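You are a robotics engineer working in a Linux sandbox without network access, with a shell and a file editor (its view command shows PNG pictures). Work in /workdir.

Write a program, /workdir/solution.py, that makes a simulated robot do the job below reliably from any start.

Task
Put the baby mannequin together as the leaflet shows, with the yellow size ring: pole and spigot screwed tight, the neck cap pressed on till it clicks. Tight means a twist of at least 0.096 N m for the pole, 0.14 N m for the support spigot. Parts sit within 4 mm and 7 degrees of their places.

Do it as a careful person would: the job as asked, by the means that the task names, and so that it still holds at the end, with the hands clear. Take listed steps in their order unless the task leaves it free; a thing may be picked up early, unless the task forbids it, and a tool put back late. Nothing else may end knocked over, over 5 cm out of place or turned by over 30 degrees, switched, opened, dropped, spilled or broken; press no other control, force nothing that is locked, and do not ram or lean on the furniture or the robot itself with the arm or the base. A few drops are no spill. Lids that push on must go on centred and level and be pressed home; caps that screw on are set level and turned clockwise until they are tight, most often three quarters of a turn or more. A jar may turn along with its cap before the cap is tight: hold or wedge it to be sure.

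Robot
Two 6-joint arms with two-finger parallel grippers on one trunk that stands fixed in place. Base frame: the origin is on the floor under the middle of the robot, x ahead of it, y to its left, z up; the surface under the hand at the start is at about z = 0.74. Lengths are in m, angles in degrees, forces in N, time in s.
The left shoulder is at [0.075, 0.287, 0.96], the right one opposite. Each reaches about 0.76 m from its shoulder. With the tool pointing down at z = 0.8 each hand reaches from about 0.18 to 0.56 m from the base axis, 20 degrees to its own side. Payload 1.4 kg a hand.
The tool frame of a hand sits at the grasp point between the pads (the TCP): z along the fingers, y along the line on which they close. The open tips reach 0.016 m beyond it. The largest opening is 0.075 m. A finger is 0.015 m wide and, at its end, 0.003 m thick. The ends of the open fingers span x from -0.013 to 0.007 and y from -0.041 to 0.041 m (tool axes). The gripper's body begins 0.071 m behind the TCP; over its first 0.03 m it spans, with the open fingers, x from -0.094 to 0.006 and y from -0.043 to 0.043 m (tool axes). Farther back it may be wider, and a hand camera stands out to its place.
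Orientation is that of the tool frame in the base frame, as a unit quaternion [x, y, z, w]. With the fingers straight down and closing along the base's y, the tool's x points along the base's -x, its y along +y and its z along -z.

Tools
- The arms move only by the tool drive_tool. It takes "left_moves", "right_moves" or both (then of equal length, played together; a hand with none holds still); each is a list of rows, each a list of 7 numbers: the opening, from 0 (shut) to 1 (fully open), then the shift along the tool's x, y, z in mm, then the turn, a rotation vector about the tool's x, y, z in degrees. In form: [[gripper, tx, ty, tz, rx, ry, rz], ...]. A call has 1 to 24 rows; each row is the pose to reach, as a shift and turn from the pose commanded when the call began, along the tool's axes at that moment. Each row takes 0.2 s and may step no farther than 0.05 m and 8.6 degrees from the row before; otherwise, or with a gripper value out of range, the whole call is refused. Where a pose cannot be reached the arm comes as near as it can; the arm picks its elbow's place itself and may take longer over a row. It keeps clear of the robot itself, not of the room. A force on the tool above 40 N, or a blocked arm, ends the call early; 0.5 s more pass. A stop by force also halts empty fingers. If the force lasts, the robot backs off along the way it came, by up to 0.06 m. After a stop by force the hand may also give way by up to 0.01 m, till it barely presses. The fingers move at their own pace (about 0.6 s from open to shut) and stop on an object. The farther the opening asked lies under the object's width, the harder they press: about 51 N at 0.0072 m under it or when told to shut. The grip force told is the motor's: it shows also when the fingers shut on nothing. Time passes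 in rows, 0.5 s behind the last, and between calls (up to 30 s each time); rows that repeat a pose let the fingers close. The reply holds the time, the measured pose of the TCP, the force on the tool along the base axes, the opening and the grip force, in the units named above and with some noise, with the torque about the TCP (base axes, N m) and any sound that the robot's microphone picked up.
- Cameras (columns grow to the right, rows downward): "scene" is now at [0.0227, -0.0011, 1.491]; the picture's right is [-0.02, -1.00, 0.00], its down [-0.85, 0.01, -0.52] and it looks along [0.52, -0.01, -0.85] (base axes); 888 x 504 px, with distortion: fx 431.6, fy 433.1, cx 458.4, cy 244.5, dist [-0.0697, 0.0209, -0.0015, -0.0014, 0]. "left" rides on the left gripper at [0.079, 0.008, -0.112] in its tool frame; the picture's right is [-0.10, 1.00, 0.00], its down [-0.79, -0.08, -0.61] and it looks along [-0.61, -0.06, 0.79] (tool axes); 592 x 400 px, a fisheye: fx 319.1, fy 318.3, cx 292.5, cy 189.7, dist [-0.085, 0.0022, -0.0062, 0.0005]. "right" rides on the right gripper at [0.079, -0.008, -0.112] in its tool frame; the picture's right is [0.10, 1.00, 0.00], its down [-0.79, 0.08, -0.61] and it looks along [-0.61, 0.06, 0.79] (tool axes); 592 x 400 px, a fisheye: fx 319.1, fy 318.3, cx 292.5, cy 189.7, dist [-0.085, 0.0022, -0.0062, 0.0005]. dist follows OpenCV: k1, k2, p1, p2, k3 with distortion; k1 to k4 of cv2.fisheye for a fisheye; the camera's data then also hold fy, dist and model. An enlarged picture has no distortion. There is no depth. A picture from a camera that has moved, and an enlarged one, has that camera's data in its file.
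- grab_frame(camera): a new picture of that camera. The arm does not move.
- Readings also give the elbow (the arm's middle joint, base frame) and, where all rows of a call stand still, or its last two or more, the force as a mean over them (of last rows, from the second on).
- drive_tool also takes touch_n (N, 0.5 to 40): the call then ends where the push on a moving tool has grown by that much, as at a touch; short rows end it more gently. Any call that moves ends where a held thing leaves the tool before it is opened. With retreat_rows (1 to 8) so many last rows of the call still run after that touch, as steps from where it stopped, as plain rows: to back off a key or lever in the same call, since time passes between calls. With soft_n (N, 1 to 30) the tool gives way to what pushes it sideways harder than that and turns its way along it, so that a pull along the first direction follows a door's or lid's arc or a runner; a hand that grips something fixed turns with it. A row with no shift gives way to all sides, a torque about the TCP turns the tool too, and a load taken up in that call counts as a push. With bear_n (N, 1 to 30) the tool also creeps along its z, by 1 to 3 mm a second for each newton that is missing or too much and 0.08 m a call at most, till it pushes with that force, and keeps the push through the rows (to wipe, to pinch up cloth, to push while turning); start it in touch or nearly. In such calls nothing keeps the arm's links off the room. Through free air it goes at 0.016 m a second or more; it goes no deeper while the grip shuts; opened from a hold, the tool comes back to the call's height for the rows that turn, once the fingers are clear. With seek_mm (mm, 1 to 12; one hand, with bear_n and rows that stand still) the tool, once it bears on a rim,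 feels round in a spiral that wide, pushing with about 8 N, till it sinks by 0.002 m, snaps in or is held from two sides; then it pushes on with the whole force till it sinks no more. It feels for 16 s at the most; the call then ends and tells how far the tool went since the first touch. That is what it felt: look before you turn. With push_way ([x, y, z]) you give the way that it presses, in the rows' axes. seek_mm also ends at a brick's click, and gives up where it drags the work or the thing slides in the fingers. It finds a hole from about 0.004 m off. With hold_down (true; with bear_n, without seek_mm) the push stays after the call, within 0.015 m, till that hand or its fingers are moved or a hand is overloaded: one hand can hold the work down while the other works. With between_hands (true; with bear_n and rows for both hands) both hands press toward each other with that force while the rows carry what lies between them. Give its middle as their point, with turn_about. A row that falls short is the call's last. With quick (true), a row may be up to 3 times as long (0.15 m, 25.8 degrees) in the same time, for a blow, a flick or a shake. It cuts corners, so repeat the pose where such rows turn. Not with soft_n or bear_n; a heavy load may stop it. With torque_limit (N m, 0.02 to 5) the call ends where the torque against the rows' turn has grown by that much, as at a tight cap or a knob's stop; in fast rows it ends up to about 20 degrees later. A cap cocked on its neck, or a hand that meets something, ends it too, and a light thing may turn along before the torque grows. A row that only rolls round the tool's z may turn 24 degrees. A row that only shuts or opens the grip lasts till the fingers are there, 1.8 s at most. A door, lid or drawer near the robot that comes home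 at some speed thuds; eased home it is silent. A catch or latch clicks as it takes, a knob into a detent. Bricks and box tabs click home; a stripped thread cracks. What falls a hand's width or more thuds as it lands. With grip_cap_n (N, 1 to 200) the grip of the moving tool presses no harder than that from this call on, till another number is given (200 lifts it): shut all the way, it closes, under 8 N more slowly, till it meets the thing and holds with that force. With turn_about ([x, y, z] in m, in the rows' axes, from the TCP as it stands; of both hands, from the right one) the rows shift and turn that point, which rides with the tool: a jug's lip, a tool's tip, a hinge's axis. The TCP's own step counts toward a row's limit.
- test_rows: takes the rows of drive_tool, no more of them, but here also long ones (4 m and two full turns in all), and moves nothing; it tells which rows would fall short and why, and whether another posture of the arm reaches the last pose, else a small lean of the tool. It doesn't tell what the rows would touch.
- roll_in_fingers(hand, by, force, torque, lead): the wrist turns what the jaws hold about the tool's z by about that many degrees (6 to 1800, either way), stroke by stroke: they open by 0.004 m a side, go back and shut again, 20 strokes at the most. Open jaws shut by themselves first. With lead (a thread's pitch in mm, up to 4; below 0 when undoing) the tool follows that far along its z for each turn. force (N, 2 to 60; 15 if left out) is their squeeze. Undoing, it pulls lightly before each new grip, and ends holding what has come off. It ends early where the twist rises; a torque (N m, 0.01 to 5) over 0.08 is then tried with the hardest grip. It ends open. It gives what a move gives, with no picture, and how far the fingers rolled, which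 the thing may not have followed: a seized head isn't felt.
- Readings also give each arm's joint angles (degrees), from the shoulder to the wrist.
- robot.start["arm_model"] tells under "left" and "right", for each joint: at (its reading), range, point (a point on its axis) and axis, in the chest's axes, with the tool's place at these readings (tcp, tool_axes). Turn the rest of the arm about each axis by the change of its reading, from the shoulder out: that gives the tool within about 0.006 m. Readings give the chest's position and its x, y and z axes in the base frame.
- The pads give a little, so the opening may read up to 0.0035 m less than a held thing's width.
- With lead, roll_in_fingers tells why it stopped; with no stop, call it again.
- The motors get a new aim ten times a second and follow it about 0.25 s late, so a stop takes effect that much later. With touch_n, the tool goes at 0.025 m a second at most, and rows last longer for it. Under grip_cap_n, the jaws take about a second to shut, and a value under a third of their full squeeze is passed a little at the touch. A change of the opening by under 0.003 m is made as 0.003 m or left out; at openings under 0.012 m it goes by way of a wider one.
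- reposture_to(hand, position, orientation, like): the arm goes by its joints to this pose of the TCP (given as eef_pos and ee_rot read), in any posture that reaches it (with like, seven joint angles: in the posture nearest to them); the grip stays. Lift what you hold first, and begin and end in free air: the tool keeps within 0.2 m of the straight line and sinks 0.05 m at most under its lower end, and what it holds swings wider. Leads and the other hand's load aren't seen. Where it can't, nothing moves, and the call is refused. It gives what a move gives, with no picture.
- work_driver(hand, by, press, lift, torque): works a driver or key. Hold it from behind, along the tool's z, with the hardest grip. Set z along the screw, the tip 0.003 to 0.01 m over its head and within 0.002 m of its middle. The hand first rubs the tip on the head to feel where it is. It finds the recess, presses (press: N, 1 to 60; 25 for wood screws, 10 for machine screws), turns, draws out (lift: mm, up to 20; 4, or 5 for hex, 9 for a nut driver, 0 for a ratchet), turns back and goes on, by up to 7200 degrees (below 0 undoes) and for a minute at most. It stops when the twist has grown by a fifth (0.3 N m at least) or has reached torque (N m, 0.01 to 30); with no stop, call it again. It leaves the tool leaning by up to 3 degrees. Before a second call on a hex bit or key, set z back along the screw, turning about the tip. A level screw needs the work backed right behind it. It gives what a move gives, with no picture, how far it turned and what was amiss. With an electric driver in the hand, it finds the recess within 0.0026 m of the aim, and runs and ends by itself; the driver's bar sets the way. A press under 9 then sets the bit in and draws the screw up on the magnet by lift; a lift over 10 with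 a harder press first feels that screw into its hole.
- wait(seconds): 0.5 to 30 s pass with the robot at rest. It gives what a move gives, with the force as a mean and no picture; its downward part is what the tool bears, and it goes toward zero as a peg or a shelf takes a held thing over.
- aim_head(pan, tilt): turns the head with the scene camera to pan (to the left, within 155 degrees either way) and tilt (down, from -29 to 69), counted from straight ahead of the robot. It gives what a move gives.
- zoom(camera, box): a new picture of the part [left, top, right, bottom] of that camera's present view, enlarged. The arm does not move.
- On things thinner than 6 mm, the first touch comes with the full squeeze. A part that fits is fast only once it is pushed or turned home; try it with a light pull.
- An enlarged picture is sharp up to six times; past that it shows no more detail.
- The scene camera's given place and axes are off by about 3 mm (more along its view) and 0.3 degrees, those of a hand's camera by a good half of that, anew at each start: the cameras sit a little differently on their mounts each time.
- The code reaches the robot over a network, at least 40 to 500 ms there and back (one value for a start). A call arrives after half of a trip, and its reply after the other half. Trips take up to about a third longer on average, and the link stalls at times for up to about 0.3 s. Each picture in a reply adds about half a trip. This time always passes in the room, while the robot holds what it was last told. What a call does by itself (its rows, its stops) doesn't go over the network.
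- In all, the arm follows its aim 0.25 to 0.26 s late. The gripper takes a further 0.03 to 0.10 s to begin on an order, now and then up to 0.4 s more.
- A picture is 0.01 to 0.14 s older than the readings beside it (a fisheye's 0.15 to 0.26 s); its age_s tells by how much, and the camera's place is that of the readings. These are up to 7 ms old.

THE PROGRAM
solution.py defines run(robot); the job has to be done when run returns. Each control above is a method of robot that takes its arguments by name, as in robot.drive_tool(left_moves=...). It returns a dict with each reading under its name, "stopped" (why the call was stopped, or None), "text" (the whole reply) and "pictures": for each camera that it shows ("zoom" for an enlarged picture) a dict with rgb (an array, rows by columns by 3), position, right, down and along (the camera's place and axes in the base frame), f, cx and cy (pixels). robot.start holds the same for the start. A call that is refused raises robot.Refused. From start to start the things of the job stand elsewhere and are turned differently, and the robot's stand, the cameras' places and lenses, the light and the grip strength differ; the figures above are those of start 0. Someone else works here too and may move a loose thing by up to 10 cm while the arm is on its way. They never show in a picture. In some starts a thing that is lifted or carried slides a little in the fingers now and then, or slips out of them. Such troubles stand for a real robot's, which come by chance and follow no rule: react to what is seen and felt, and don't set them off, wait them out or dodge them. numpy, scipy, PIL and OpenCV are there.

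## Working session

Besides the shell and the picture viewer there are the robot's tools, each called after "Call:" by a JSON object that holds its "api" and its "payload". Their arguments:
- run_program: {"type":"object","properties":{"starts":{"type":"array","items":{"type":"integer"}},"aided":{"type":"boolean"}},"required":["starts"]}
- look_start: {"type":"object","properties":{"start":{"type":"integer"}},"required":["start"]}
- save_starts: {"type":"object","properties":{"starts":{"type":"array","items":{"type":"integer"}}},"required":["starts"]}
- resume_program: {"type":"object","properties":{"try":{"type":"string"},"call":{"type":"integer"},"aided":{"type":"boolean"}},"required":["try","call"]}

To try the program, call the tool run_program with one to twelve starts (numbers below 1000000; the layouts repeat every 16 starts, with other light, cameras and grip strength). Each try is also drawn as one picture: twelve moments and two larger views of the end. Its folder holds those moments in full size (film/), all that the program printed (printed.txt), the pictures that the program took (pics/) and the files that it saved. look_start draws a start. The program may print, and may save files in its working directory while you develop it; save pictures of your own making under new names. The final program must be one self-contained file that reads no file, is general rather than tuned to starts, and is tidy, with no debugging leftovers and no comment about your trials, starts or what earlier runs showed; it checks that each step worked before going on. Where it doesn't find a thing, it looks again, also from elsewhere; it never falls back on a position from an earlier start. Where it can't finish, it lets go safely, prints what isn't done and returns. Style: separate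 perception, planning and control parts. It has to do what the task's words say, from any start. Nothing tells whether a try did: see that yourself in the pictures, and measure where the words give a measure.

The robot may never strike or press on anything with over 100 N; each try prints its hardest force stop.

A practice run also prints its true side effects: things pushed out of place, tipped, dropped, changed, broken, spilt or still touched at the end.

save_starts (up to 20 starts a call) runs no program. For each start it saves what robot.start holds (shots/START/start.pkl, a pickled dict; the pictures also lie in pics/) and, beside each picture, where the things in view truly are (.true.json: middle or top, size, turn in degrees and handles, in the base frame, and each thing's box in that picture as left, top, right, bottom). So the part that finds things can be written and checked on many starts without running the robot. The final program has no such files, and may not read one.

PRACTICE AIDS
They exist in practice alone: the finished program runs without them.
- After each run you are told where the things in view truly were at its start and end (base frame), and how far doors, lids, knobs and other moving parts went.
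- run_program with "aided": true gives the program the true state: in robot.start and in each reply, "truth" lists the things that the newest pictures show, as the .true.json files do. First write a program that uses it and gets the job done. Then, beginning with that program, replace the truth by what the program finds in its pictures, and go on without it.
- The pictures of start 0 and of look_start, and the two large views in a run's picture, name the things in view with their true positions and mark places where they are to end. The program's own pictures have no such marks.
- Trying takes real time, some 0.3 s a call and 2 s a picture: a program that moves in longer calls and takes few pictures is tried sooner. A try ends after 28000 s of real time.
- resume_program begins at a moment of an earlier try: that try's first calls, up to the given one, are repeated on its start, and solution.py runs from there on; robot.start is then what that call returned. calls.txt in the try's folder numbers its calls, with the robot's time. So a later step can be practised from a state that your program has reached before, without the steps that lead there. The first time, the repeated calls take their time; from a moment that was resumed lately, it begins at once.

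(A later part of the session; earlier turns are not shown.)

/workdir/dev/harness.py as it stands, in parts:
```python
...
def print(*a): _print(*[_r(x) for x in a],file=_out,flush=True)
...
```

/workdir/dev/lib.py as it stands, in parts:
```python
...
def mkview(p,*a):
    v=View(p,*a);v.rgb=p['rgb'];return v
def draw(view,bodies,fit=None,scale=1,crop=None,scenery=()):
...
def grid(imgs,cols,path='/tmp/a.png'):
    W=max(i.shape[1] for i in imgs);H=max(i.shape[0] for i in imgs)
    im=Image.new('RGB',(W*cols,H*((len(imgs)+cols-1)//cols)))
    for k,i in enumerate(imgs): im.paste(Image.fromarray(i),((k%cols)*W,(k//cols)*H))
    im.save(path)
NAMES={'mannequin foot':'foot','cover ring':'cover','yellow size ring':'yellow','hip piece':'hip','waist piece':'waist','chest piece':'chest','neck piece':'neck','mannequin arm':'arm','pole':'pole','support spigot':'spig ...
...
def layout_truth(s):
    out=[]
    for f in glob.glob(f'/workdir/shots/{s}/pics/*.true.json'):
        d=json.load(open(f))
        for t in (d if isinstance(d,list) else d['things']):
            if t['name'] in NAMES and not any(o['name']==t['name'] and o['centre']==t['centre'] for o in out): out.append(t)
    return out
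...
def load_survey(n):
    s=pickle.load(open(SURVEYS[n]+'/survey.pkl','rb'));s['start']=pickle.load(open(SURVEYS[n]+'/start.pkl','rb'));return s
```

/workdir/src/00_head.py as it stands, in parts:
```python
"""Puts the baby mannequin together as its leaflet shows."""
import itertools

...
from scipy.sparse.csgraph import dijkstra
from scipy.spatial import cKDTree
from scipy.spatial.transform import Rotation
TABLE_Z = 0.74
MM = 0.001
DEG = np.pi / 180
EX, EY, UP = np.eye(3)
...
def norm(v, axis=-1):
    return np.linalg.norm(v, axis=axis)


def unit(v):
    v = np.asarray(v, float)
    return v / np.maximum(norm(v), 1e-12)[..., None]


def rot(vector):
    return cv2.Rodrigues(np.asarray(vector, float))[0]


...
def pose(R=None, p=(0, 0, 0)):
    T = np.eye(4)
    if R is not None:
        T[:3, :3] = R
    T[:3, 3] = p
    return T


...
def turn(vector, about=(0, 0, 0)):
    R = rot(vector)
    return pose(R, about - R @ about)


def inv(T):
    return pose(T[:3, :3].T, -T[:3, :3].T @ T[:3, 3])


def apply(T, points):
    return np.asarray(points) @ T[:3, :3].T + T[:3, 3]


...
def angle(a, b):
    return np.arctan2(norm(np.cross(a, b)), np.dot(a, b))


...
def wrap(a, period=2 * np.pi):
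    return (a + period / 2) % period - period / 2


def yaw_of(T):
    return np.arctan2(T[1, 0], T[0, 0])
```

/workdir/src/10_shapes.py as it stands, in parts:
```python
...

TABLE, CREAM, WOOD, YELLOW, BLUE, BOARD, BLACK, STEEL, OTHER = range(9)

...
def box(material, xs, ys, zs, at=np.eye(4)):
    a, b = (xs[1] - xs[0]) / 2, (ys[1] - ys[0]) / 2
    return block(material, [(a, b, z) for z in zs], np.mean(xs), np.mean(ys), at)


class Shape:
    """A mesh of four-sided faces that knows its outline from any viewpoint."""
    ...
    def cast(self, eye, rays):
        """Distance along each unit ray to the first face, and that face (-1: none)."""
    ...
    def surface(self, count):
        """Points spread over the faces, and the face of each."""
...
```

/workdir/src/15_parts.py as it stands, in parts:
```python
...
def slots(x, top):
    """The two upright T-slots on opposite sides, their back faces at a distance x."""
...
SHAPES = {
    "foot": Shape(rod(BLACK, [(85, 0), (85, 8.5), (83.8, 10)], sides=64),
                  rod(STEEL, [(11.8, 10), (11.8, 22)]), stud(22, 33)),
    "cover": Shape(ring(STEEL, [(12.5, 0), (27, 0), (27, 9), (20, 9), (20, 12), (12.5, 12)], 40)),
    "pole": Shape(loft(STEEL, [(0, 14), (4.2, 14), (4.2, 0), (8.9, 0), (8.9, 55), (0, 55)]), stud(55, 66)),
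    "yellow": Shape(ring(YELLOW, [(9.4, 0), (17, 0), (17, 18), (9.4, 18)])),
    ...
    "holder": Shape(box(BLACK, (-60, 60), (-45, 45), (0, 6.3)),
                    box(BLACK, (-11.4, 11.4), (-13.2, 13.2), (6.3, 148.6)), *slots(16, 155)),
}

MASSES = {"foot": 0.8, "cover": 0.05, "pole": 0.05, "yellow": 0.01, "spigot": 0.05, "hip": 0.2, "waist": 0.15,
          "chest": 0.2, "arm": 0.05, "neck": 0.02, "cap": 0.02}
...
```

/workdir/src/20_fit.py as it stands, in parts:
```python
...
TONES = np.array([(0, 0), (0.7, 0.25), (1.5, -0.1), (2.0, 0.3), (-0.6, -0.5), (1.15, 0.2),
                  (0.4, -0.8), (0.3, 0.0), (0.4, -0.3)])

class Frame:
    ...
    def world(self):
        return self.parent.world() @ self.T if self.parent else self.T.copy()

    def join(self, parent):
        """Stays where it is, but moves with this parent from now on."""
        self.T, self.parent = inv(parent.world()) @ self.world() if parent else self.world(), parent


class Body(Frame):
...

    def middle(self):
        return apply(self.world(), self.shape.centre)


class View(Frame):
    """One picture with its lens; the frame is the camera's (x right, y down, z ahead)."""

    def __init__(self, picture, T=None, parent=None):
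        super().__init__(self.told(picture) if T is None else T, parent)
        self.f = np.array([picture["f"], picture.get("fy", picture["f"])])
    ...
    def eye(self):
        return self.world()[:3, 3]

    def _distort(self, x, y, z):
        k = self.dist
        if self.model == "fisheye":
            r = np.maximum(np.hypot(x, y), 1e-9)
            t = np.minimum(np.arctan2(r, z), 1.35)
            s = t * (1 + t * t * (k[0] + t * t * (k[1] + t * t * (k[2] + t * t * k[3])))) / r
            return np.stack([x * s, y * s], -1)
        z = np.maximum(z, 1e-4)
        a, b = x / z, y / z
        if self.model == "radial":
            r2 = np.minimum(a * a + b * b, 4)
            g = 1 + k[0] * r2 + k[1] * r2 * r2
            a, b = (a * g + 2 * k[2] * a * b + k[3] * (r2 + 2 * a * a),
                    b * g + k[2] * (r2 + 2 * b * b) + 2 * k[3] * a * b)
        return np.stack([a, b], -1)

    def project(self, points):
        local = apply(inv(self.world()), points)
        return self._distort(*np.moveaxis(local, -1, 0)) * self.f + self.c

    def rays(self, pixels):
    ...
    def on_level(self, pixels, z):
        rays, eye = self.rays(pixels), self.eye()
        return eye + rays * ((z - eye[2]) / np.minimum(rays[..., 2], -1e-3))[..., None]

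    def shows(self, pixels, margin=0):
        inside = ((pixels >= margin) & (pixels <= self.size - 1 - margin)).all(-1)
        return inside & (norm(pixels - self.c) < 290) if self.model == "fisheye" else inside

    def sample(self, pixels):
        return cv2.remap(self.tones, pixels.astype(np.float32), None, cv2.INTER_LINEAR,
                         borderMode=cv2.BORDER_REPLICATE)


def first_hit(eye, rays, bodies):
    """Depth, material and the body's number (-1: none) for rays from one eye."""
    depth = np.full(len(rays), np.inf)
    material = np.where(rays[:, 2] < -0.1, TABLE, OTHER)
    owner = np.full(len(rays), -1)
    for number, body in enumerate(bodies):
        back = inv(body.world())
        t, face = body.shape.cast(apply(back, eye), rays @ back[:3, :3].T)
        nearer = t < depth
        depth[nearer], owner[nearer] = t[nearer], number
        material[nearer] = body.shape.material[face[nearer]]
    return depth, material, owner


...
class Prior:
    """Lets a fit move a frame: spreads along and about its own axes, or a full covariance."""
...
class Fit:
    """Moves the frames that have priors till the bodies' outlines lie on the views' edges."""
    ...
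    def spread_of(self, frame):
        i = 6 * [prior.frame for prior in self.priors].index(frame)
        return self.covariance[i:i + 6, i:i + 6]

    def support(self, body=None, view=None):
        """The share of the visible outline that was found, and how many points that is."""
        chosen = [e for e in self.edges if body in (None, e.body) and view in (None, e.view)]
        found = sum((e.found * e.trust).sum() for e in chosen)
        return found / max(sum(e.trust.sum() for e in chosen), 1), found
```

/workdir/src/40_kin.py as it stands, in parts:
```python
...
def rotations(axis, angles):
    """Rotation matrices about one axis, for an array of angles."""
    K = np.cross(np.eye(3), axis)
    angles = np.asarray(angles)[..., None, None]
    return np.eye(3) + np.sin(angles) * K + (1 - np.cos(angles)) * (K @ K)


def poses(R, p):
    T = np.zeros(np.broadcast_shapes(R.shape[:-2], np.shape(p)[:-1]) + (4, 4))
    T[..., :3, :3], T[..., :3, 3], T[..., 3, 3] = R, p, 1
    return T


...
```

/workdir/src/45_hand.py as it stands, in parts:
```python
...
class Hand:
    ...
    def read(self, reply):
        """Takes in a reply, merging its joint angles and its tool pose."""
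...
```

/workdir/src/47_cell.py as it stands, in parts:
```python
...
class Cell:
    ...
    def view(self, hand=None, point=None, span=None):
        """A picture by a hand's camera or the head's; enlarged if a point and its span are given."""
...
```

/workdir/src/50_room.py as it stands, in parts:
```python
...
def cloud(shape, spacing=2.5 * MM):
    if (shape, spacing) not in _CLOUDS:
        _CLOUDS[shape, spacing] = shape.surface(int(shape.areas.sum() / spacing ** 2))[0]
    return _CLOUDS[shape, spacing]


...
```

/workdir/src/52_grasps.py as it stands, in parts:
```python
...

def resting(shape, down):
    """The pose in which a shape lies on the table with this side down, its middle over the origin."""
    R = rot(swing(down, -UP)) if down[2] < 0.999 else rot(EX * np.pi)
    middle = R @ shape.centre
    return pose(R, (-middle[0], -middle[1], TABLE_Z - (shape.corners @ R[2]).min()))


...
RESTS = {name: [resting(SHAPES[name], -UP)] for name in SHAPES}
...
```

View /tmp/a.png

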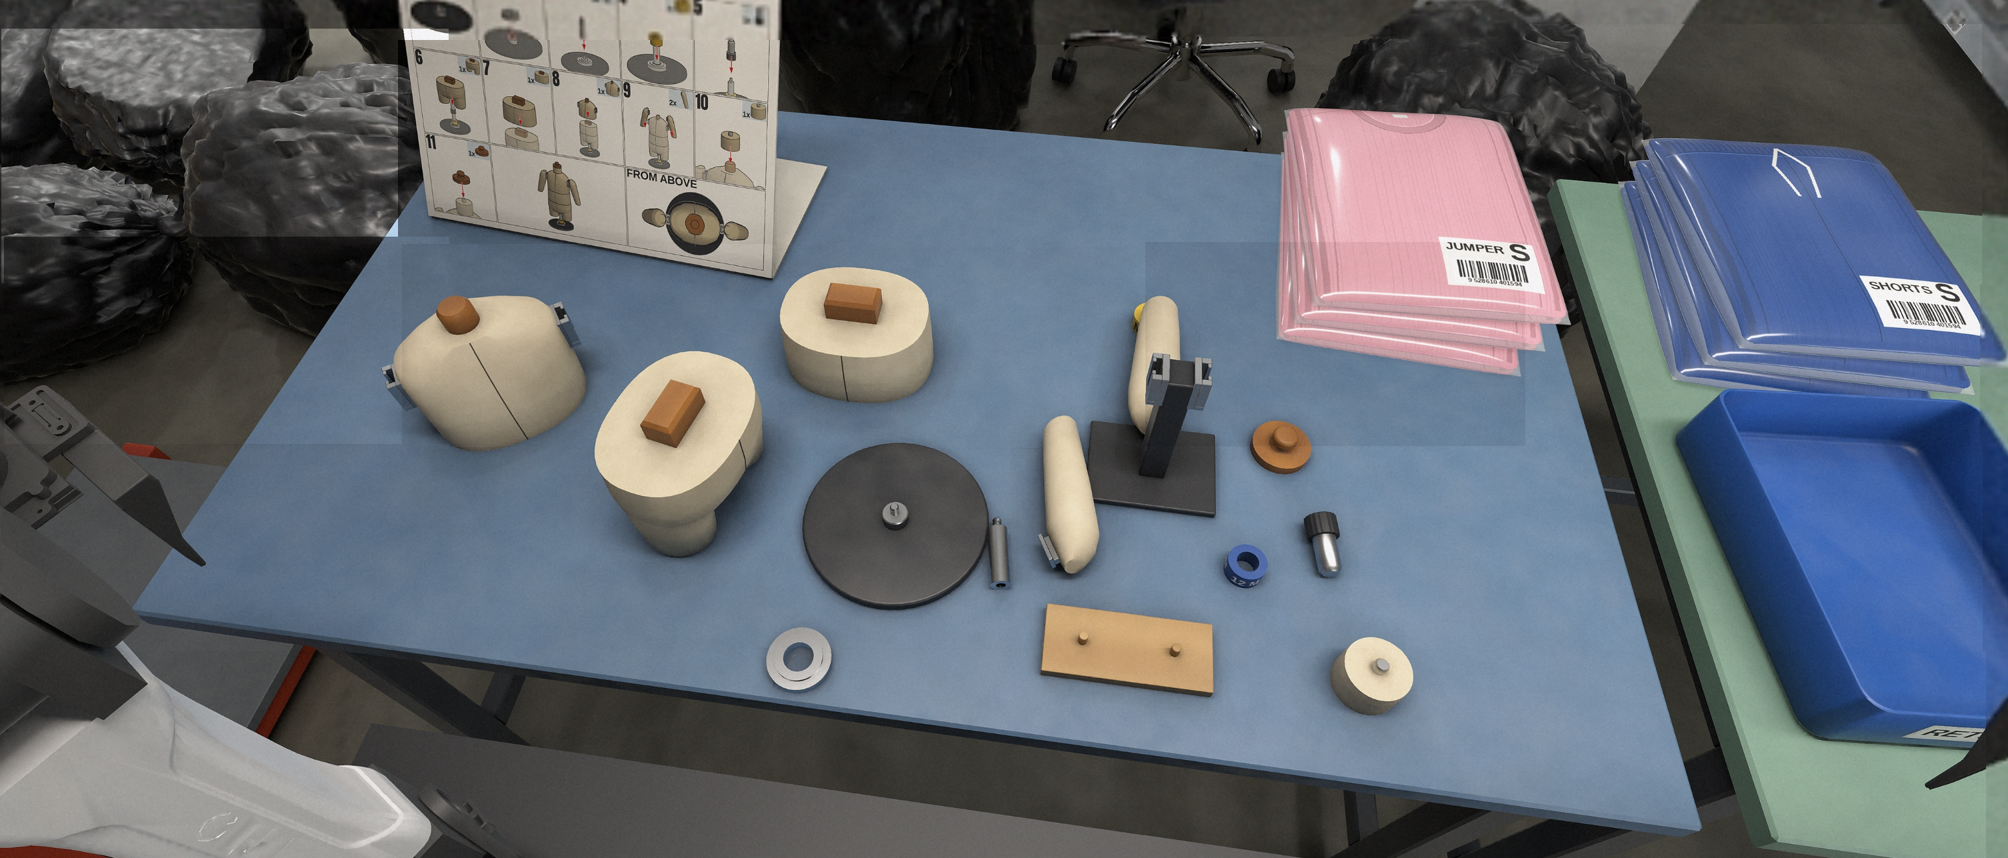

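```bash
cd /workdir && export OMP_NUM_THREADS=1 OPENBLAS_NUM_THREADS=1 && python - <<'E'
import re
p='src/20_fit.py';s=open(p).read()
s=s.replace('''def first_hit(''','''def mosaic(frame, tiles, volume, f=1400.0):
    """One sharp picture of a volume, pieced together from a plain picture and enlargements of it."""
    lens = View(frame)
    local = apply(inv(lens.T), volume)
    spots = local[:, :2] / local[:, 2:] * f
    low, size = spots.min(0), np.ptp(spots, axis=0).astype(int).tolist()
    u, v = np.meshgrid(*(np.arange(n, dtype=np.float32) + np.float32(a) for n, a in zip(size, low)))
    plain = cv2.remap(frame["rgb"], (lens.distort(u, v, f) * lens.f + lens.c).astype(np.float32), None, cv2.INTER_LINEAR)
    rgb = plain.copy()
    for tile in tiles:
        k = f / tile["f"]
        placing = np.c_[np.eye(2) * k, -low - k * np.array([tile["cx"], tile["cy"]])]
        same = cv2.warpAffine(plain, placing, tile["rgb"].shape[1::-1], flags=cv2.WARP_INVERSE_MAP)[::9, ::9]
        gain = np.median(((same + 1.0) / (tile["rgb"][::9, ::9] + 1.0))[same.any(2)], axis=0)
        cv2.warpAffine(cv2.multiply(tile["rgb"], (*gain, 0)), placing, size, rgb, borderMode=cv2.BORDER_TRANSPARENT)
    return dict(frame, rgb=rgb, f=f, fy=f, cx=-low[0], cy=-low[1], model=None)


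def first_hit(''').replace('_distort','distort')
open(p,'w').write(s)
E
cat > /tmp/a.py <<'E'
exec(open('/workdir/dev/lib.py').read())
VOL=np.array(list(itertools.product((.24,.85),(-.58,.7),(.74,.88))))
rows=[]
for n in range(32,48):
    s=load_survey(n)
    m=mosaic(s['frame']['pictures']['scene'],[t['pictures']['zoom'] for t in s['tiles']],VOL);v=View(m)
    bs=[]
    for t in layout_truth(n%16):
        k=NAMES[t['name']]
        if t['tilt']==0: bs.append(Body(k,SHAPES[k],pose(rot(UP*t['yaw']*DEG),(*t['centre'][:2],.74))))
    Fit([v],bs,[Prior(v,[.004,.004,.008,.006,.006,.006])],(),.012,80)
    g=np.mgrid[.35:.75:.008,-.45:.55:.008].reshape(2,-1).T;g=np.c_[g,np.full(len(g),.74)]
    tt=v.sample(v.project(g)[None])[0];med=np.median(tt,0)
    out={0:tt-med}
    for b in bs:
        P,f=b.shape.surface(600);P=apply(b.world(),P);rays=unit(P-v.eye());d,mat,own=first_hit(v.eye(),rays,bs)
        ok=np.abs(d-norm(P-v.eye()))<1e-4
        x=v.sample(v.project(P[ok])[None])[0]-med
        for k in set(mat[ok]):
            kk=k if not(k==STEEL and b.name!='cover') else 9
            out[kk]=np.r_[out.get(kk,np.zeros((0,3))),x[mat[ok]==k]]
    rows.append(out);print(n,med,m['rgb'].shape)
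for k,name in zip([0,1,2,3,4,5,6,7,9],'table cream wood yellow blue board black cover steel'.split()):
    print(name)
    Q=np.array([np.percentile(r[k],[10,50,90],axis=0) for r in rows if k in r and len(r[k])>20])
    for c in range(3): print('   ','wbg'[c],'p10',np.round(np.percentile(Q[:,0,c],[12,50]),2),'med',np.round(np.percentile(Q[:,1,c],[0,50,100]),2),'p90',np.round(np.percentile(Q[:,2,c],[50,88]),2))
E
python /tmp/a.py
```

```text
32 [-0.345  5.06   0.005] (1192, 2816, 3)
33 [-0.297  4.909  0.011] (1192, 2815, 3)
34 [-0.254  5.     0.003] (1192, 2815, 3)
35 [-0.164  5.204 -0.001] (1193, 2815, 3)
36 [-0.316  4.976  0.013] (1193, 2815, 3)
37 [-0.239  4.876  0.003] (1192, 2816, 3)
38 [-0.418  4.934  0.01 ] (1197, 2815, 3)
39 [-0.196  4.795  0.039] (1196, 2814, 3)
40 [-0.297  5.017  0.008] (1192, 2816, 3)
41 [-0.264  5.112  0.024] (1197, 2813, 3)
42 [-0.284  5.132  0.017] (1193, 2815, 3)
43 [-0.153  5.03   0.027] (1196, 2815, 3)
44 [-0.393  4.904  0.023] (1191, 2815, 3)
45 [-0.393  4.984  0.029] (1197, 2815, 3)
46 [-0.326  4.879  0.023] (1197, 2814, 3)
47 [-0.288  4.952  0.021] (1193, 2815, 3)
table
    w p10 [-0.05 -0.04] med [-0.  0.  0.] p90 [0.54 0.56]
    b p10 [-0.54 -0.51] med [-0.  0.  0.] p90 [0.31 0.35]
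    g p10 [-0.01 -0.01] med [-0.  0.  0.] p90 [0.04 0.05]
cream
    w p10 [0.36 0.41] med [0.44 0.51 0.54] p90 [0.55 0.57]
    b p10 [-0.51 -0.47] med [-0.1   0.01  0.24] p90 [0.48 0.49]
    g p10 [0.01 0.02] med [0.03 0.03 0.04] p90 [0.04 0.06]
wood
    w p10 [0.69 0.74] med [1.04 1.1  1.15] p90 [1.19 1.22]
    b p10 [-0.95 -0.86] med [-0.31 -0.21 -0.15] p90 [-0.06 -0.02]
    g p10 [-0.03 -0.03] med [0.02 0.03 0.03] p90 [0.05 0.06]
yellow
    w p10 [0.43 0.52] med [0.54 1.13 1.33] p90 [1.4  1.48]
    b p10 [-1.02 -0.98] med [-0.58 -0.48  0.3 ] p90 [0.22 0.3 ]
    g p10 [0.04 0.08] med [0.03 0.25 0.33] p90 [0.4  0.45]
blue
    w p10 [-0.59 -0.54] med [-0.44 -0.38 -0.33] p90 [-0.03  0.08]
    b p10 [-1.43 -1.37] med [-0.68 -0.58 -0.32] p90 [-0.13 -0.1 ]
    g p10 [-0.1 -0.1] med [-0.08 -0.07 -0.06] p90 [-0.03 -0.02]
board
    w p10 [0.42 0.48] med [0.73 0.86 0.88] p90 [0.89 0.9 ]
    b p10 [-0.84 -0.8 ] med [0.07 0.14 0.18] p90 [0.2  0.22]
    g p10 [0.   0.01] med [0.04 0.06 0.1 ] p90 [0.07 0.08]
black
    w p10 [0.1  0.12] med [0.28 0.31 0.33] p90 [0.34 0.38]
    b p10 [-1.22 -1.11] med [-0.61 -0.56 -0.47] p90 [-0.4  -0.25]
    g p10 [-0.02 -0.02] med [-0.02 -0.01 -0.01] p90 [0.   0.01]
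cover
    w p10 [-0.11 -0.1 ] med [0.22 0.31 0.34] p90 [0.33 0.34]
    b p10 [-0.53 -0.49] med [-0.    0.12  0.26] p90 [0.3 0.4]
    g p10 [-0.01 -0.01] med [-0.02 -0.    0.  ] p90 [0.01 0.01]
steel
    w p10 [-0.05 -0.02] med [0.22 0.29 0.35] p90 [0.53 0.56]
    b p10 [-1.13 -1.07] med [-0.34 -0.26  0.04] p90 [0.25 0.32]
    g p10 [-0.02 -0.01] med [-0.01 -0.    0.01] p90 [0.03 0.04]
```

```bash
cd /workdir && export OMP_NUM_THREADS=1 OPENBLAS_NUM_THREADS=1 && cat > /tmp/a.py <<'E'
exec(open('/workdir/dev/lib.py').read())
VOL=np.array(list(itertools.product((.24,.85),(-.58,.7),(.74,.88))))
s=load_survey(33);fr=s['frame']['pictures']['scene']
m=mosaic(fr,[t['pictures']['zoom'] for t in s['tiles']],VOL);v=View(m)
p=np.array([[.4,.1,.74],[.75,-.05,.74],[.4,-.5,.74]])
for pic in (fr,m):
    w=View(pic);px=w.project(p);print([pic['rgb'][int(y),int(x)] for x,y in px],w.sample(px[None])[0])
ims=[]
for h,r,f in s['hands'][:8:2]:
    pic=f['pictures'][h];ims.append(pic['rgb'])
grid(ims+[cv2.resize(m['rgb'],None,fx=.42,fy=.42,interpolation=cv2.INTER_AREA)[:400,:592],cv2.resize(m['rgb'],None,fx=.42,fy=.42,interpolation=cv2.INTER_AREA)[:400,592:]],2)
E
python /tmp/a.py
```

```text
[array([78, 78, 78], dtype=uint8), array([104, 127, 152], dtype=uint8), array([118, 141, 165], dtype=uint8)] [[ 0.006  4.458 -0.007]
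 [-0.345  4.888  0.008]
 [-0.326  4.997  0.01 ]]
[array([74, 71, 71], dtype=uint8), array([105, 125, 150], dtype=uint8), array([112, 137, 163], dtype=uint8)] [[ 0.019  4.421 -0.014]
 [-0.334  4.897  0.003]
 [-0.337  4.984  0.009]]
```

View /tmp/a.png

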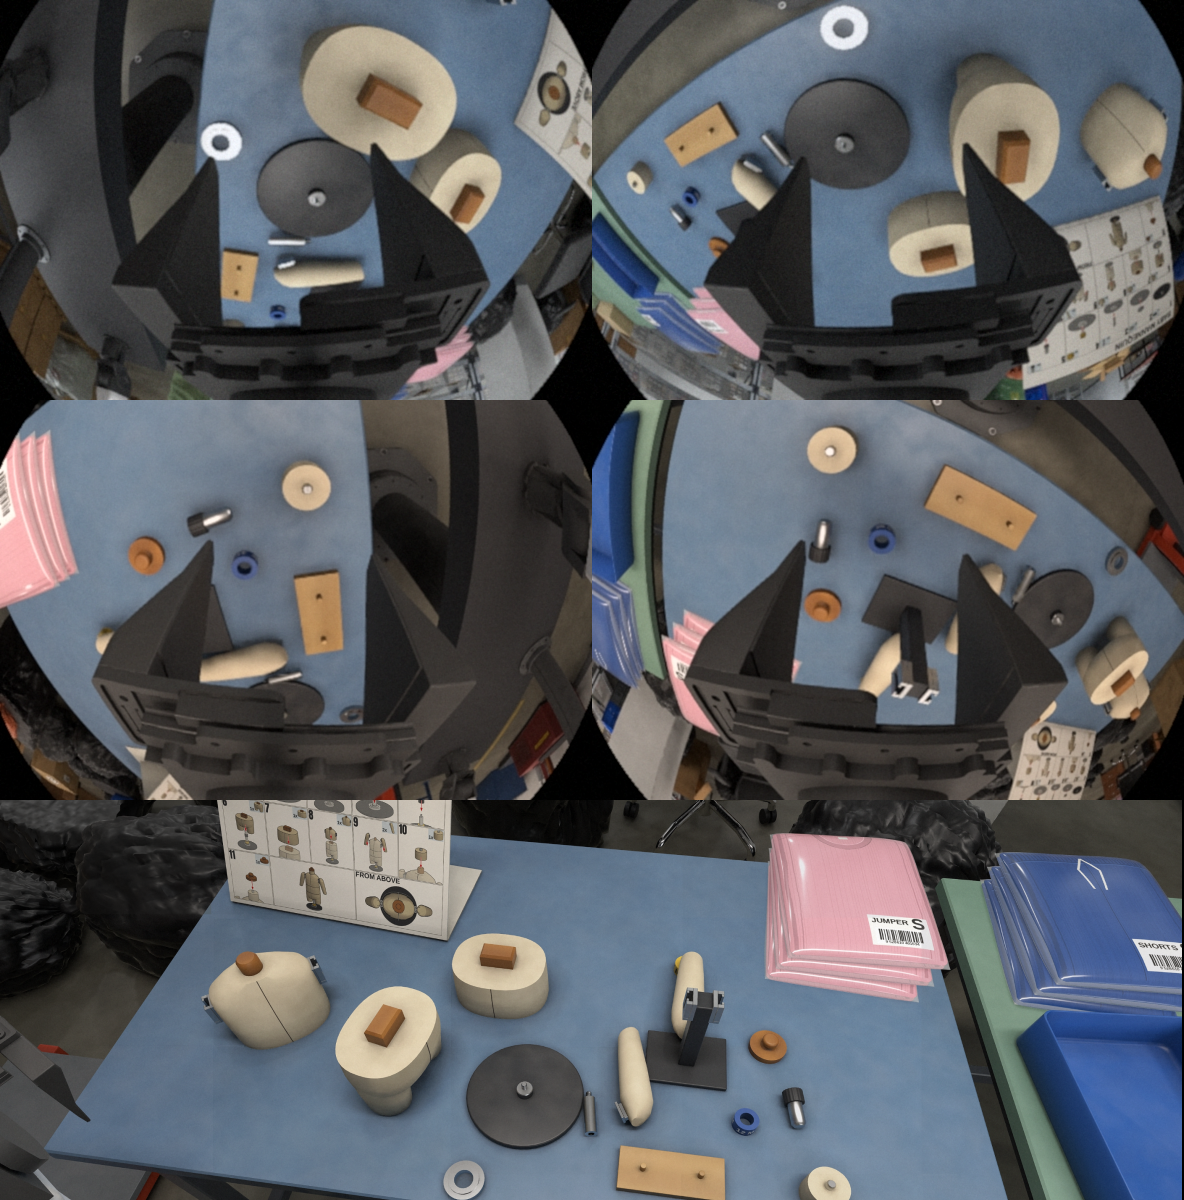

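```bash
cd /workdir && export OMP_NUM_THREADS=1 OPENBLAS_NUM_THREADS=1 && cat > /tmp/a.py <<'E'
exec(open('/workdir/dev/lib.py').read())
from scipy.optimize import least_squares
C={32:[(345,153),(481,141),(473,34),(324,35)],33:[(1159-888,137),(1281-888,156),(1280-888,44),(1148-888,35)],34:[(293,146),(440,136),(432,20),(275,32)],35:[(1143-888,120),(1259-888,155),(1268-888,40),(1139-888,11)],43:[(1142-888,173),(1293-888,174),(1295-888,48),(1117-888,42)],47:[(1221-888,143),(1354-888,145),(1356-888,39),(1207-888,38)],46:[(196,158),(386,156),(384,20),(177,13)]}
for n,c in C.items():
    v=View(load_survey(n)['frame']['pictures']['scene']);c=np.array(c,float)+(0,30)
    a,b=v.on_level(c[:2],.74);d=unit(b-a);back=np.cross(UP,d)
    r=least_squares(lambda p:(v.project(np.array([b,a])+UP*p[0]+back*p[1])-c[2:]).ravel(),[.25,.02])
    px=v.project(np.array([(a+b)/2+(UP*r.x[0]+back*r.x[1])*t+d*s for t in np.linspace(.05,.95,20) for s in np.linspace(-.15,.15,20)]))
    g=np.mgrid[.35:.75:.008,-.45:.55:.008].reshape(2,-1).T;g=np.c_[g,np.full(len(g),.74)];med=np.median(v.sample(v.project(g)[None])[0],0)
    print(n,a,b,round(norm(b-a),3),r.x,round(r.cost,1),np.percentile(v.sample(px[None])[0]-med,[25,50,75],axis=0).T.ravel())
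for s in range(16): print(s,[(NAMES[t['name']],t['tilt'],t['centre'][2]) for t in layout_truth(s) if t['tilt'] or abs(t['foot_top_z'][0]-.74)>.001])
E
python /tmp/a.py
```

```text
32 [0.706 0.455 0.74 ] [0.813 0.048 0.74 ] 0.421 [0.255 0.19 ] 25.9 [ 0.359  0.363  0.375  0.234  0.421  0.465 -0.002  0.001  0.003]
33 [0.743 0.728 0.74 ] [0.712 0.308 0.74 ] 0.421 [0.264 0.154] 15.4 [ 0.384  0.392  0.405  0.017  0.263  0.321 -0.003  0.002  0.007]
34 [0.704 0.604 0.74 ] [0.803 0.174 0.74 ] 0.441 [0.24  0.211] 1.7 [0.385 0.389 0.403 0.121 0.341 0.389 0.004 0.006 0.008]
35 [0.794 0.769 0.74 ] [0.696 0.358 0.74 ] 0.423 [0.264 0.158] 2.7 [ 0.378  0.39   0.418 -0.029  0.167  0.235  0.004  0.009  0.024]
43 [0.583 0.639 0.74 ] [0.635 0.237 0.74 ] 0.405 [0.257 0.178] 44.2 [0.314 0.32  0.34  0.015 0.198 0.28  0.004 0.006 0.01 ]
47 [0.745 0.518 0.74 ] [0.793 0.093 0.74 ] 0.428 [0.261 0.155] 0.1 [0.385 0.395 0.408 0.048 0.252 0.306 0.003 0.004 0.007]
46 [0.597 0.702 0.74 ] [0.662 0.266 0.74 ] 0.44 [0.222 0.202] 39.6 [ 0.403  0.409  0.417 -0.017  0.242  0.282 -0.001  0.001  0.005]
0 [('arm', 99, 0.763), ('arm', 67, 0.762), ('pole', 90, 0.749), ('spigot', 95, 0.752)]
1 [('arm', 74, 0.772), ('arm', 82, 0.761), ('pole', 90, 0.749), ('spigot', 95, 0.752)]
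2 [('arm', 63, 0.767), ('arm', 90, 0.763), ('pole', 90, 0.749), ('spigot', 95, 0.752)]
3 [('arm', 103, 0.763), ('arm', 12, 0.809), ('pole', 90, 0.749), ('spigot', 95, 0.752)]
4 [('arm', 67, 0.762), ('arm', 82, 0.761), ('pole', 90, 0.749), ('spigot', 95, 0.752)]
5 [('arm', 67, 0.762), ('arm', 103, 0.763), ('pole', 90, 0.761), ('spigot', 95, 0.752)]
6 [('arm', 99, 0.763), ('arm', 91, 0.763), ('pole', 90, 0.749), ('spigot', 96, 0.765)]
7 [('arm', 95, 0.764), ('arm', 102, 0.764), ('pole', 90, 0.749), ('spigot', 95, 0.752)]
8 [('arm', 2, 0.812), ('arm', 15, 0.808), ('pole', 90, 0.749), ('spigot', 95, 0.752)]
9 [('arm', 67, 0.762), ('arm', 82, 0.761), ('pole', 90, 0.749), ('spigot', 95, 0.752)]
10 [('arm', 77, 0.761), ('arm', 103, 0.763), ('pole', 90, 0.749), ('spigot', 95, 0.752)]
11 [('arm', 99, 0.763), ('arm', 99, 0.763), ('pole', 90, 0.749), ('spigot', 95, 0.752)]
12 [('arm', 73, 0.766), ('arm', 77, 0.761), ('pole', 90, 0.749), ('spigot', 95, 0.752)]
13 [('arm', 67, 0.762), ('arm', 67, 0.762), ('pole', 90, 0.749), ('spigot', 112, 0.758)]
14 [('arm', 77, 0.761), ('arm', 72, 0.766), ('pole', 90, 0.749), ('spigot', 95, 0.752)]
15 [('arm', 67, 0.762), ('arm', 77, 0.761), ('pole', 90, 0.749), ('spigot', 95, 0.752)]
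```

```bash
cd /workdir && export OMP_NUM_THREADS=1 OPENBLAS_NUM_THREADS=1 && python - <<'E'
p='src/10_shapes.py';s=open(p).read()
s=s.replace("TABLE, CREAM, WOOD, YELLOW, BLUE, BOARD, BLACK, STEEL, OTHER = range(9)","TABLE, CREAM, WOOD, YELLOW, BLUE, BOARD, BLACK, STEEL, PAPER, OTHER = range(10)")
open(p,'w').write(s)
p='src/15_parts.py';s=open(p).read()
s=s.replace('''*slots(16, 155)),
''','''*slots(16, 155)),
    "leaflet": Shape(box(PAPER, (0, 3), (-212, 212), (2, 305), turn(EY * 34 * DEG)),
                     box(PAPER, (0, 175), (-212, 212), (0, 3))),
''')
open(p,'w').write(s)
p='src/20_fit.py';s=open(p).read()
s=s.replace("(0.4, -0.8), (0.3, 0.0), (0.4, -0.3)])","(0.4, -0.8), (0.3, 0.0), (0.45, 0.3), (0.4, -0.3)])")
s=s.replace('''    def middle(self):
        return apply(self.world(), self.shape.centre)
''','''    def middle(self):
        return apply(self.world(), self.shape.centre)

    def loosen(self, shifts, turns):
        """Sets how far its middle may be off along the base's axes (mm), and turned about them."""
        A = np.kron(np.eye(2), self.world()[:3, :3].T)
        A[:3, 3:] = np.cross(self.shape.centre, A[3:, 3:].T).T
        self.spread = (A * np.r_[np.ones(3) * shifts * MM, np.ones(3) * turns * DEG] ** 2) @ A.T
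''')
open(p,'w').write(s)
p='src/52_grasps.py';s=open(p).read()
i=s.index('def resting(');rest=s[i:];open(p,'w').write(s[:i].rstrip()+'\n')
open('src/16_rests.py','w').write('\n\n'+rest)
E
cat > src/46_find.py <<'E'

# ======================================================================================
# Perception: finding the things
# ======================================================================================

# For each material, the range of warmth, brightness and greenness in which it shows, the table's being zero.
LOOKS = np.array([[(-0.15, 0.14), (-1.3, 0.6), (-0.1, 0.1)], [(0.41, 0.68), (-0.8, 0.9), (-0.04, 0.12)],
                  [(0.93, 1.8), (-1.2, 0.5), (-0.12, 0.14)], [(0.7, 2.6), (-1.2, 0.8), (0.17, 0.9)],
                  [(-1.2, -0.21), (-1.6, 0.2), (-0.25, 0.02)], [(0.7, 1.0), (-0.7, 0.6), (-0.04, 0.15)],
                  [(0.15, 0.42), (-3, -0.28), (-0.08, 0.05)], [(0.14, 0.41), (-1.3, 1.2), (-0.06, 0.05)],
                  [(0.27, 0.48), (-0.15, 0.9), (-0.05, 0.05)], [(9, 9), (9, 9), (9, 9)]], np.float32)
BLUR = np.array([0.07, 0.25, 0.04], np.float32)


class Table:
    """The table's top as a map: where it lies, where it is bare, and how high its low things reach."""
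    CELL, SIZE, CORNER = 0.004, (350, 500), np.array([0.0, -1.0])

    def __init__(self, view):
        self.spots = np.moveaxis(np.indices(self.SIZE), 0, -1) * self.CELL + self.CORNER
        self.points = np.dstack([self.spots, np.full(self.SIZE, TABLE_Z)])
        tones = view.sample(view.project(self.points))
        middle = (np.abs(self.spots - (0.55, 0)) < (0.2, 0.45)).all(-1)
        plain = np.abs(tones - np.median(tones[middle], 0)) < (0.12, 0.6, 0.06)
        plain = cv2.morphologyEx(plain.all(-1).astype(np.uint8), cv2.MORPH_OPEN, np.ones((5, 5)))
        patches = cv2.connectedComponents(plain)[1]
        patches = np.isin(patches, patches[middle & (patches > 0)])
        outline = cv2.boxPoints(cv2.minAreaRect(cv2.findNonZero(patches.astype(np.uint8))))
        self.top = cv2.fillConvexPoly(np.zeros(self.SIZE, np.uint8), outline.round().astype(int), 1) > 0
        self.bare = self.top & patches

    def index(self, points):
        cells = ((points[..., :2] - self.CORNER) / self.CELL).round().astype(int)
        return tuple(np.moveaxis(cells.clip(0, np.array(self.SIZE) - 1), -1, 0))

    def relief(self, bodies):
        """The height of the table and the flat things on it."""
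        heights = np.full(self.SIZE, TABLE_Z)
        for body in bodies:
            points = apply(body.world(), cloud(body.shape))
            if body.name in ("foot", "holder", "board", "yellow", "blue", "cover"):
                points = points[points[:, 2] < TABLE_Z + 0.02]
                np.maximum.at(heights, self.index(points), points[:, 2])
        return cv2.erode(heights, np.ones((3, 3)))


class Evidence:
    """What each spot of a view looks like, and how well the things known so far explain it."""

    def __init__(self, view, table, known):
        self.view, self.eye, self.step = view, view.eye(), max(2, int(view.f[0] / 450))
        size = view.size // self.step
        tones = cv2.resize(view.tones[:size[1] * self.step, :size[0] * self.step], size.tolist(),
                           interpolation=cv2.INTER_AREA).reshape(-1, 3)
        pixels = np.indices(size[::-1])[::-1].reshape(2, -1).T * self.step + (self.step - 1) / 2
        self.columns, self.rays = size[0], view.rays(pixels)
        ground = self.eye + self.rays * ((TABLE_Z - self.eye[2]) / np.minimum(self.rays[:, 2], -1e-3))[:, None]
        self.on_table = table.top[table.index(ground)] & view.shows(pixels)
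        self.depth, self.material = np.full(len(pixels), np.inf), np.where(self.on_table, TABLE, OTHER)
        for body in view.screens + list(known):
            self.add(body)
        tones = (tones - np.median(tones[self.material == TABLE], 0))[:, None]
        inside = np.minimum(tones - LOOKS[..., 0], LOOKS[..., 1] - tones) / BLUR + 0.5
        self.likeness = inside.clip(0, 1).prod(-1)

    def add(self, body):
        back = inv(body.world())
        depth, face = body.shape.cast(apply(back, self.eye), self.rays @ back[:3, :3].T)
        nearer = depth < self.depth
        self.depth[nearer], self.material[nearer] = depth[nearer], body.shape.material[face[nearer]]

    def surplus(self, spots, material):
        """How much better a material would explain these spots than what is thought to be there."""
        present = self.material[spots]
        doubt = np.select([present == TABLE, np.isin(present, (PAPER, OTHER))], [0, 0.75], 0.5)
        return self.likeness[spots, material] - np.maximum(self.likeness[spots, present], doubt)

    def weigh(self, sample, T):
        """For each pose, the area by which it explains the view better, and the area that shows."""
        points, areas, material = sample
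        points, areas = (a @ np.swapaxes(T[:, :3, :3], 1, 2) for a in (points, areas))
        points += T[:, None, :3, 3]
        pixels, depth = self.view.project(points), norm(points - self.eye)
        shown = self.view.shows(pixels, self.step)
        column, row = np.moveaxis((pixels * shown[..., None] + 0.5).astype(int) // self.step, -1, 0)
        spots = row * self.columns + column
        areas = (((self.eye - points) * areas).sum(-1) / depth).clip(0) * (shown & (depth < self.depth[spots]))
        return (areas * self.surplus(spots, material)).sum(1), areas.sum(1)


@functools.cache
def sample_of(shape, count=260):
    """Points on the outside of a shape, with their areas as vectors, and their materials."""
    points, faces = shape.surface(count)
    normals = shape.normals[faces]
    seen = np.zeros(count, bool)
    for way in unit(np.array(list(itertools.product((-1, 0.1, 1), repeat=3)))):
        eye = shape.centre + way
        seen |= shape.cast(eye, unit(points - eye))[0] > norm(points - eye) - 1e-4
    return points[seen], normals[seen] * shape.areas.sum() / count, shape.material[faces[seen]]


class Search:
    """Looks in some views for things that the known ones do not explain."""

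    def __init__(self, views, table, known):
        self.views, self.table, self.known = views, table, list(known)
        self.evidence = [Evidence(view, table, known) for view in views]
        self.random = np.random.default_rng(0)

    def add(self, body):
        self.known.append(body)
        for evidence in self.evidence:
            evidence.add(body)

    def weigh(self, shape, T):
        return np.sum([e.weigh(sample_of(shape), T) for e in self.evidence], 0)

    def _settle(self, shape, R, middles, relief, eyes):
        """Poses with these axes that slide along their lines of sight till they rest on something."""
        spokes = (sample_of(shape)[0] - shape.centre) @ np.swapaxes(R, 1, 2)
        for _ in range(2):
            points = middles[:, None] + spokes
            clearance = (points[..., 2] - relief[self.table.index(points)]).min(1)
            middles = middles - (middles - eyes) * (clearance / (middles - eyes)[:, 2])[:, None]
        return poses(R, middles - R @ shape.centre)

    def _seeds(self, shape, count):
        """Points at table level, and the eyes that see the shape's colours there."""
        material = np.bincount(shape.material, shape.areas).argmax()
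        points, eyes, weights = [], [], []
        for e in self.evidence:
            spots = np.flatnonzero(e.on_table)
            spots = spots[e.surplus(spots, material) > 0.45]
            reach = (TABLE_Z - e.eye[2]) / e.rays[spots, 2]
            points.append(e.eye + e.rays[spots] * reach[:, None])
            eyes.append(np.tile(e.eye, (len(spots), 1)))
        points, eyes = np.concatenate(points), np.concatenate(eyes)
        near = np.flatnonzero(points[:, 0] < 0.95)
        chosen = self.random.choice(near, count) if len(near) else near
        return points[chosen], eyes[chosen]

    def guesses(self, name, tilted):
        """The poses, best first, that explain the most: as the thing usually rests, or tilted anyhow."""
        shape, random, relief = SHAPES[name], self.random, self.table.relief(self.known)
        middles, eyes = self._seeds(shape, 4000)
        if not len(middles):
            return []
        rests = np.array(RESTS[name])[:, :3, :3]
        R = rotations(UP, random.uniform(0, 2 * np.pi, len(middles))) @ rests[random.integers(len(rests), size=len(middles))]
        if tilted:
            R[::2] = Rotation.random(len(R[::2]), random).as_matrix()
        T = self._settle(shape, R, middles, relief, eyes)
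        worth, eye = self._worth(name, T), self.evidence[0].eye
        for size, count, copies in zip(np.geomspace(1, 0.06, 22), np.geomspace(300, 40, 22), [6] * 22):
            keep = self._distinct(name, T, worth, int(count), 0.25 + size / 2)
            T, worth = T[keep], worth[keep]
            turns = random.normal(0, 0.4 * size, (copies * len(T), 3)) * (tilted, tilted, 1)
            R = Rotation.from_rotvec(turns).as_matrix() @ np.repeat(T[:, :3, :3], copies, 0)
            middles = np.repeat(T[:, :3, :3] @ shape.centre + T[:, :3, 3], copies, 0)
            middles[:, :2] += random.normal(0, 0.3 * size * shape.radius, (len(R), 2))
            tries = self._settle(shape, R, middles, relief, eye)
            T, worth = np.r_[T, tries], np.r_[worth, self._worth(name, tries)]
        keep = self._distinct(name, T, worth, 10, 0.5)
        return T[[k for k in keep if worth[k] > 0.45 * worth[keep[0]] > 0]]

    def _worth(self, name, T):
        shape = SHAPES[name]
        middles = T[:, :3, :3] @ shape.centre + T[:, :3, 3]
        raised = middles[:, 2] - apply(RESTS[name][0], shape.centre)[2]
        return self.weigh(shape, T)[0] * self.table.top[self.table.index(middles)] / (1 + 2 * raised.clip(0))

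    @staticmethod
    def _distinct(name, T, worth, count, apart):
        """The best poses, leaving out those that differ little from a better one."""
        shape, order = SHAPES[name], np.argsort(-worth)[:6 * count + 200]
        R, ways = T[order, :3, :3], SYMMETRY.get(name, 0)
        facing = R[:, :, 0] if ways == 1 else (R[:, :, 0, None] * R[:, None, :, 0]).reshape(-1, 9) * (ways > 0)
        marks = np.c_[(R @ shape.centre + T[order, :3, 3]) / shape.radius, R[:, :, 2], facing]
        close, free, keep = cdist(marks, marks) < apart, np.ones(len(order), bool), []
        while free.any() and len(keep) < count:
            keep.append(free.argmax())
            free &= ~close[keep[-1]]
        return order[keep]

    def judge(self, body, reach):
        """Fits a thing to the edges; gives how well it then agrees with the views, and how much shows."""
        fit = Fit(self.views, [body], [Prior(body, body.spread)], self.known, reach, 70)
        gain, shown = self.weigh(body.shape, body.world()[None])[:, 0]
        body.marks = fit.support()[0], gain / max(shown, 1e-9), shown / (body.shape.areas.sum() / 4)
        body.spread = fit.spread_of(body)
        return fit.support()[0] * gain / (body.shape.areas.sum() / 4)

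    def find(self, name, tilted):
        found = []
        for T in self.guesses(name, tilted):
            body = Body(name, SHAPES[name], T)
            if tilted:
                body.loosen((4, 4, 2), (8, 8, 8))
            else:
                body.T[2, 3] = TABLE_Z
                body.loosen((6, 6, 0.2), (0.1, 0.1, 10))
            found.append((self.judge(body, max(4 * MM, 0.1 * body.shape.radius)), body))
        return sorted(found, key=lambda f: -f[0])
E
sed -i 's/^import itertools/import functools\nimport itertools/; s/^from scipy.spatial import cKDTree/from scipy.spatial import cKDTree\nfrom scipy.spatial.distance import cdist/' src/00_head.py
cat >> src/16_rests.py <<'E'

# In how many ways a thing that is not round looks the same about its z.
SYMMETRY = {"hip": 2, "waist": 2, "chest": 2, "board": 2, "holder": 2, "arm": 1, "leaflet": 1}
E
cat >> dev/lib.py <<'E'
VOL=np.array(list(itertools.product((.24,.85),(-.58,.7),(.74,.88))))
def scene_view(s):
    m=mosaic(s['frame']['pictures']['scene'],[t['pictures']['zoom'] for t in s['tiles']],VOL);return mkview(m)
def err(b,tr):
    ts=[t for t in tr if NAMES[t['name']]==b.name]
    if not ts: return '-'
    t=min(ts,key=lambda t:norm(t['centre']-b.middle()));e=(b.middle()-t['centre'])/MM;w=SYMMETRY.get(b.name,0)
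    return f"e{norm(e[:2]):.0f},{e[2]:.0f} t{np.degrees(angle(b.world()[:3,2],UP))-t['tilt']:.0f}"+(f" y{np.degrees(wrap(yaw_of(b.world())-t['yaw']*DEG,2*np.pi/w)):.0f}" if w else '')
E
cat > /tmp/a.py <<'E'
exec(open('/workdir/dev/lib.py').read())
for n in map(int,sys.argv[1:]):
    s=load_survey(n);tr=layout_truth(n%16);t0=time.time();v=scene_view(s);tab=Table(View(s['frame']['pictures']['scene']));S=Search([v],tab,[]);print(n,'setup',round(time.time()-t0,1))
    for name in 'leaflet hip waist chest foot holder board arm arm neck cap yellow blue spigot cover pole'.split():
        t0=time.time();f=S.find(name,name in('arm','pole','spigot'))
        print(f'  {name:8s}{time.time()-t0:.1f}s',len(f),' | '.join(f'{w:.2f} {np.round(b.marks,2)} {err(b,tr)}' for w,b in f[:3]))
        if f: S.add(f[0][1])
    im=draw(v,S.known);Image.fromarray(cv2.resize(im[150:,300:2500],None,fx=.8,fy=.8,interpolation=cv2.INTER_AREA)).save('/tmp/a.png')
E
python /tmp/a.py 33
```

```text
33 setup 0.7
  leaflet 1.0s 10 0.43 [0.59 0.64 1.14] - | 0.25 [0.54 0.67 0.68] - | 0.11 [0.23 0.66 0.71] -
  hip     0.9s 10 0.50 [0.72 0.85 0.81] e5,-0 t0 y0 | 0.45 [0.65 0.85 0.81] e5,-0 t0 y0 | 0.13 [0.22 0.74 0.81] e10,0 t0 y17
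  waist   1.0s 10 0.82 [0.84 0.9  1.08] e5,-0 t0 y-0 | 0.81 [0.84 0.9  1.08] e5,-0 t0 y-0 | 0.44 [0.47 0.88 1.08] e5,0 t0 y-4
  chest   0.9s 6 0.58 [0.72 0.81 0.98] e6,-1 t0 y-0 | 0.47 [0.59 0.83 0.97] e6,-1 t0 y-2 | 0.21 [0.31 0.7  0.99] e6,-0 t0 y30
  foot    0.5s 1 1.12 [0.83 0.86 1.56] e4,0 t0
  holder  1.0s 7 0.48 [0.7  0.68 1.02] e3,0 t0 y-1 | 0.22 [0.35 0.6  1.06] e0,0 t0 y10 | 0.21 [0.36 0.58 0.98] e5,0 t0 y-10
  board   1.0s 3 1.19 [0.85 0.93 1.52] e3,-0 t0 y0 | 0.21 [0.19 0.71 1.53] e8,0 t0 y7 | 0.09 [0.08 0.7  1.53] e6,0 t0 y-16
  arm     1.3s 10 0.65 [0.75 0.92 0.94] e5,1 t-2 y-1 | 0.48 [0.58 0.86 0.97] e4,-1 t-5 y1 | 0.43 [0.52 0.81 1.01] e6,3 t14 y-1
  arm     1.2s 10 0.40 [0.72 0.95 0.58] e5,-9 t7 y68 | 0.37 [0.66 0.88 0.63] e4,4 t37 y-9 | 0.32 [0.58 0.89 0.61] e4,-3 t34 y60
  neck    0.4s 1 0.73 [0.84 0.81 1.06] e3,0 t0
  cap     0.3s 1 0.81 [0.78 0.89 1.18] e3,0 t0
  yellow  0.3s 1 0.12 [0.88 0.61 0.22] e5,0 t0
  blue    0.4s 1 0.69 [0.84 0.85 0.96] e4,-0 t0
  spigot  1.2s 10 0.25 [0.44 0.63 0.91] e421,7 t-20 | 0.24 [0.44 0.57 0.96] e415,4 t11 | 0.23 [0.42 0.58 0.95] e426,6 t20
  cover   1.2s 10 0.62 [0.71 0.71 1.24] e4,-0 t0 | 0.38 [0.47 0.98 0.82] e837,-0 t0 | 0.30 [0.37 0.93 0.88] e825,0 t0
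  pole    1.3s 10 0.47 [0.49 0.87 1.1 ] e620,-0 t-8 | 0.45 [0.44 0.96 1.05] e621,3 t6 | 0.43 [0.42 0.98 1.04] e622,4 t-2
```

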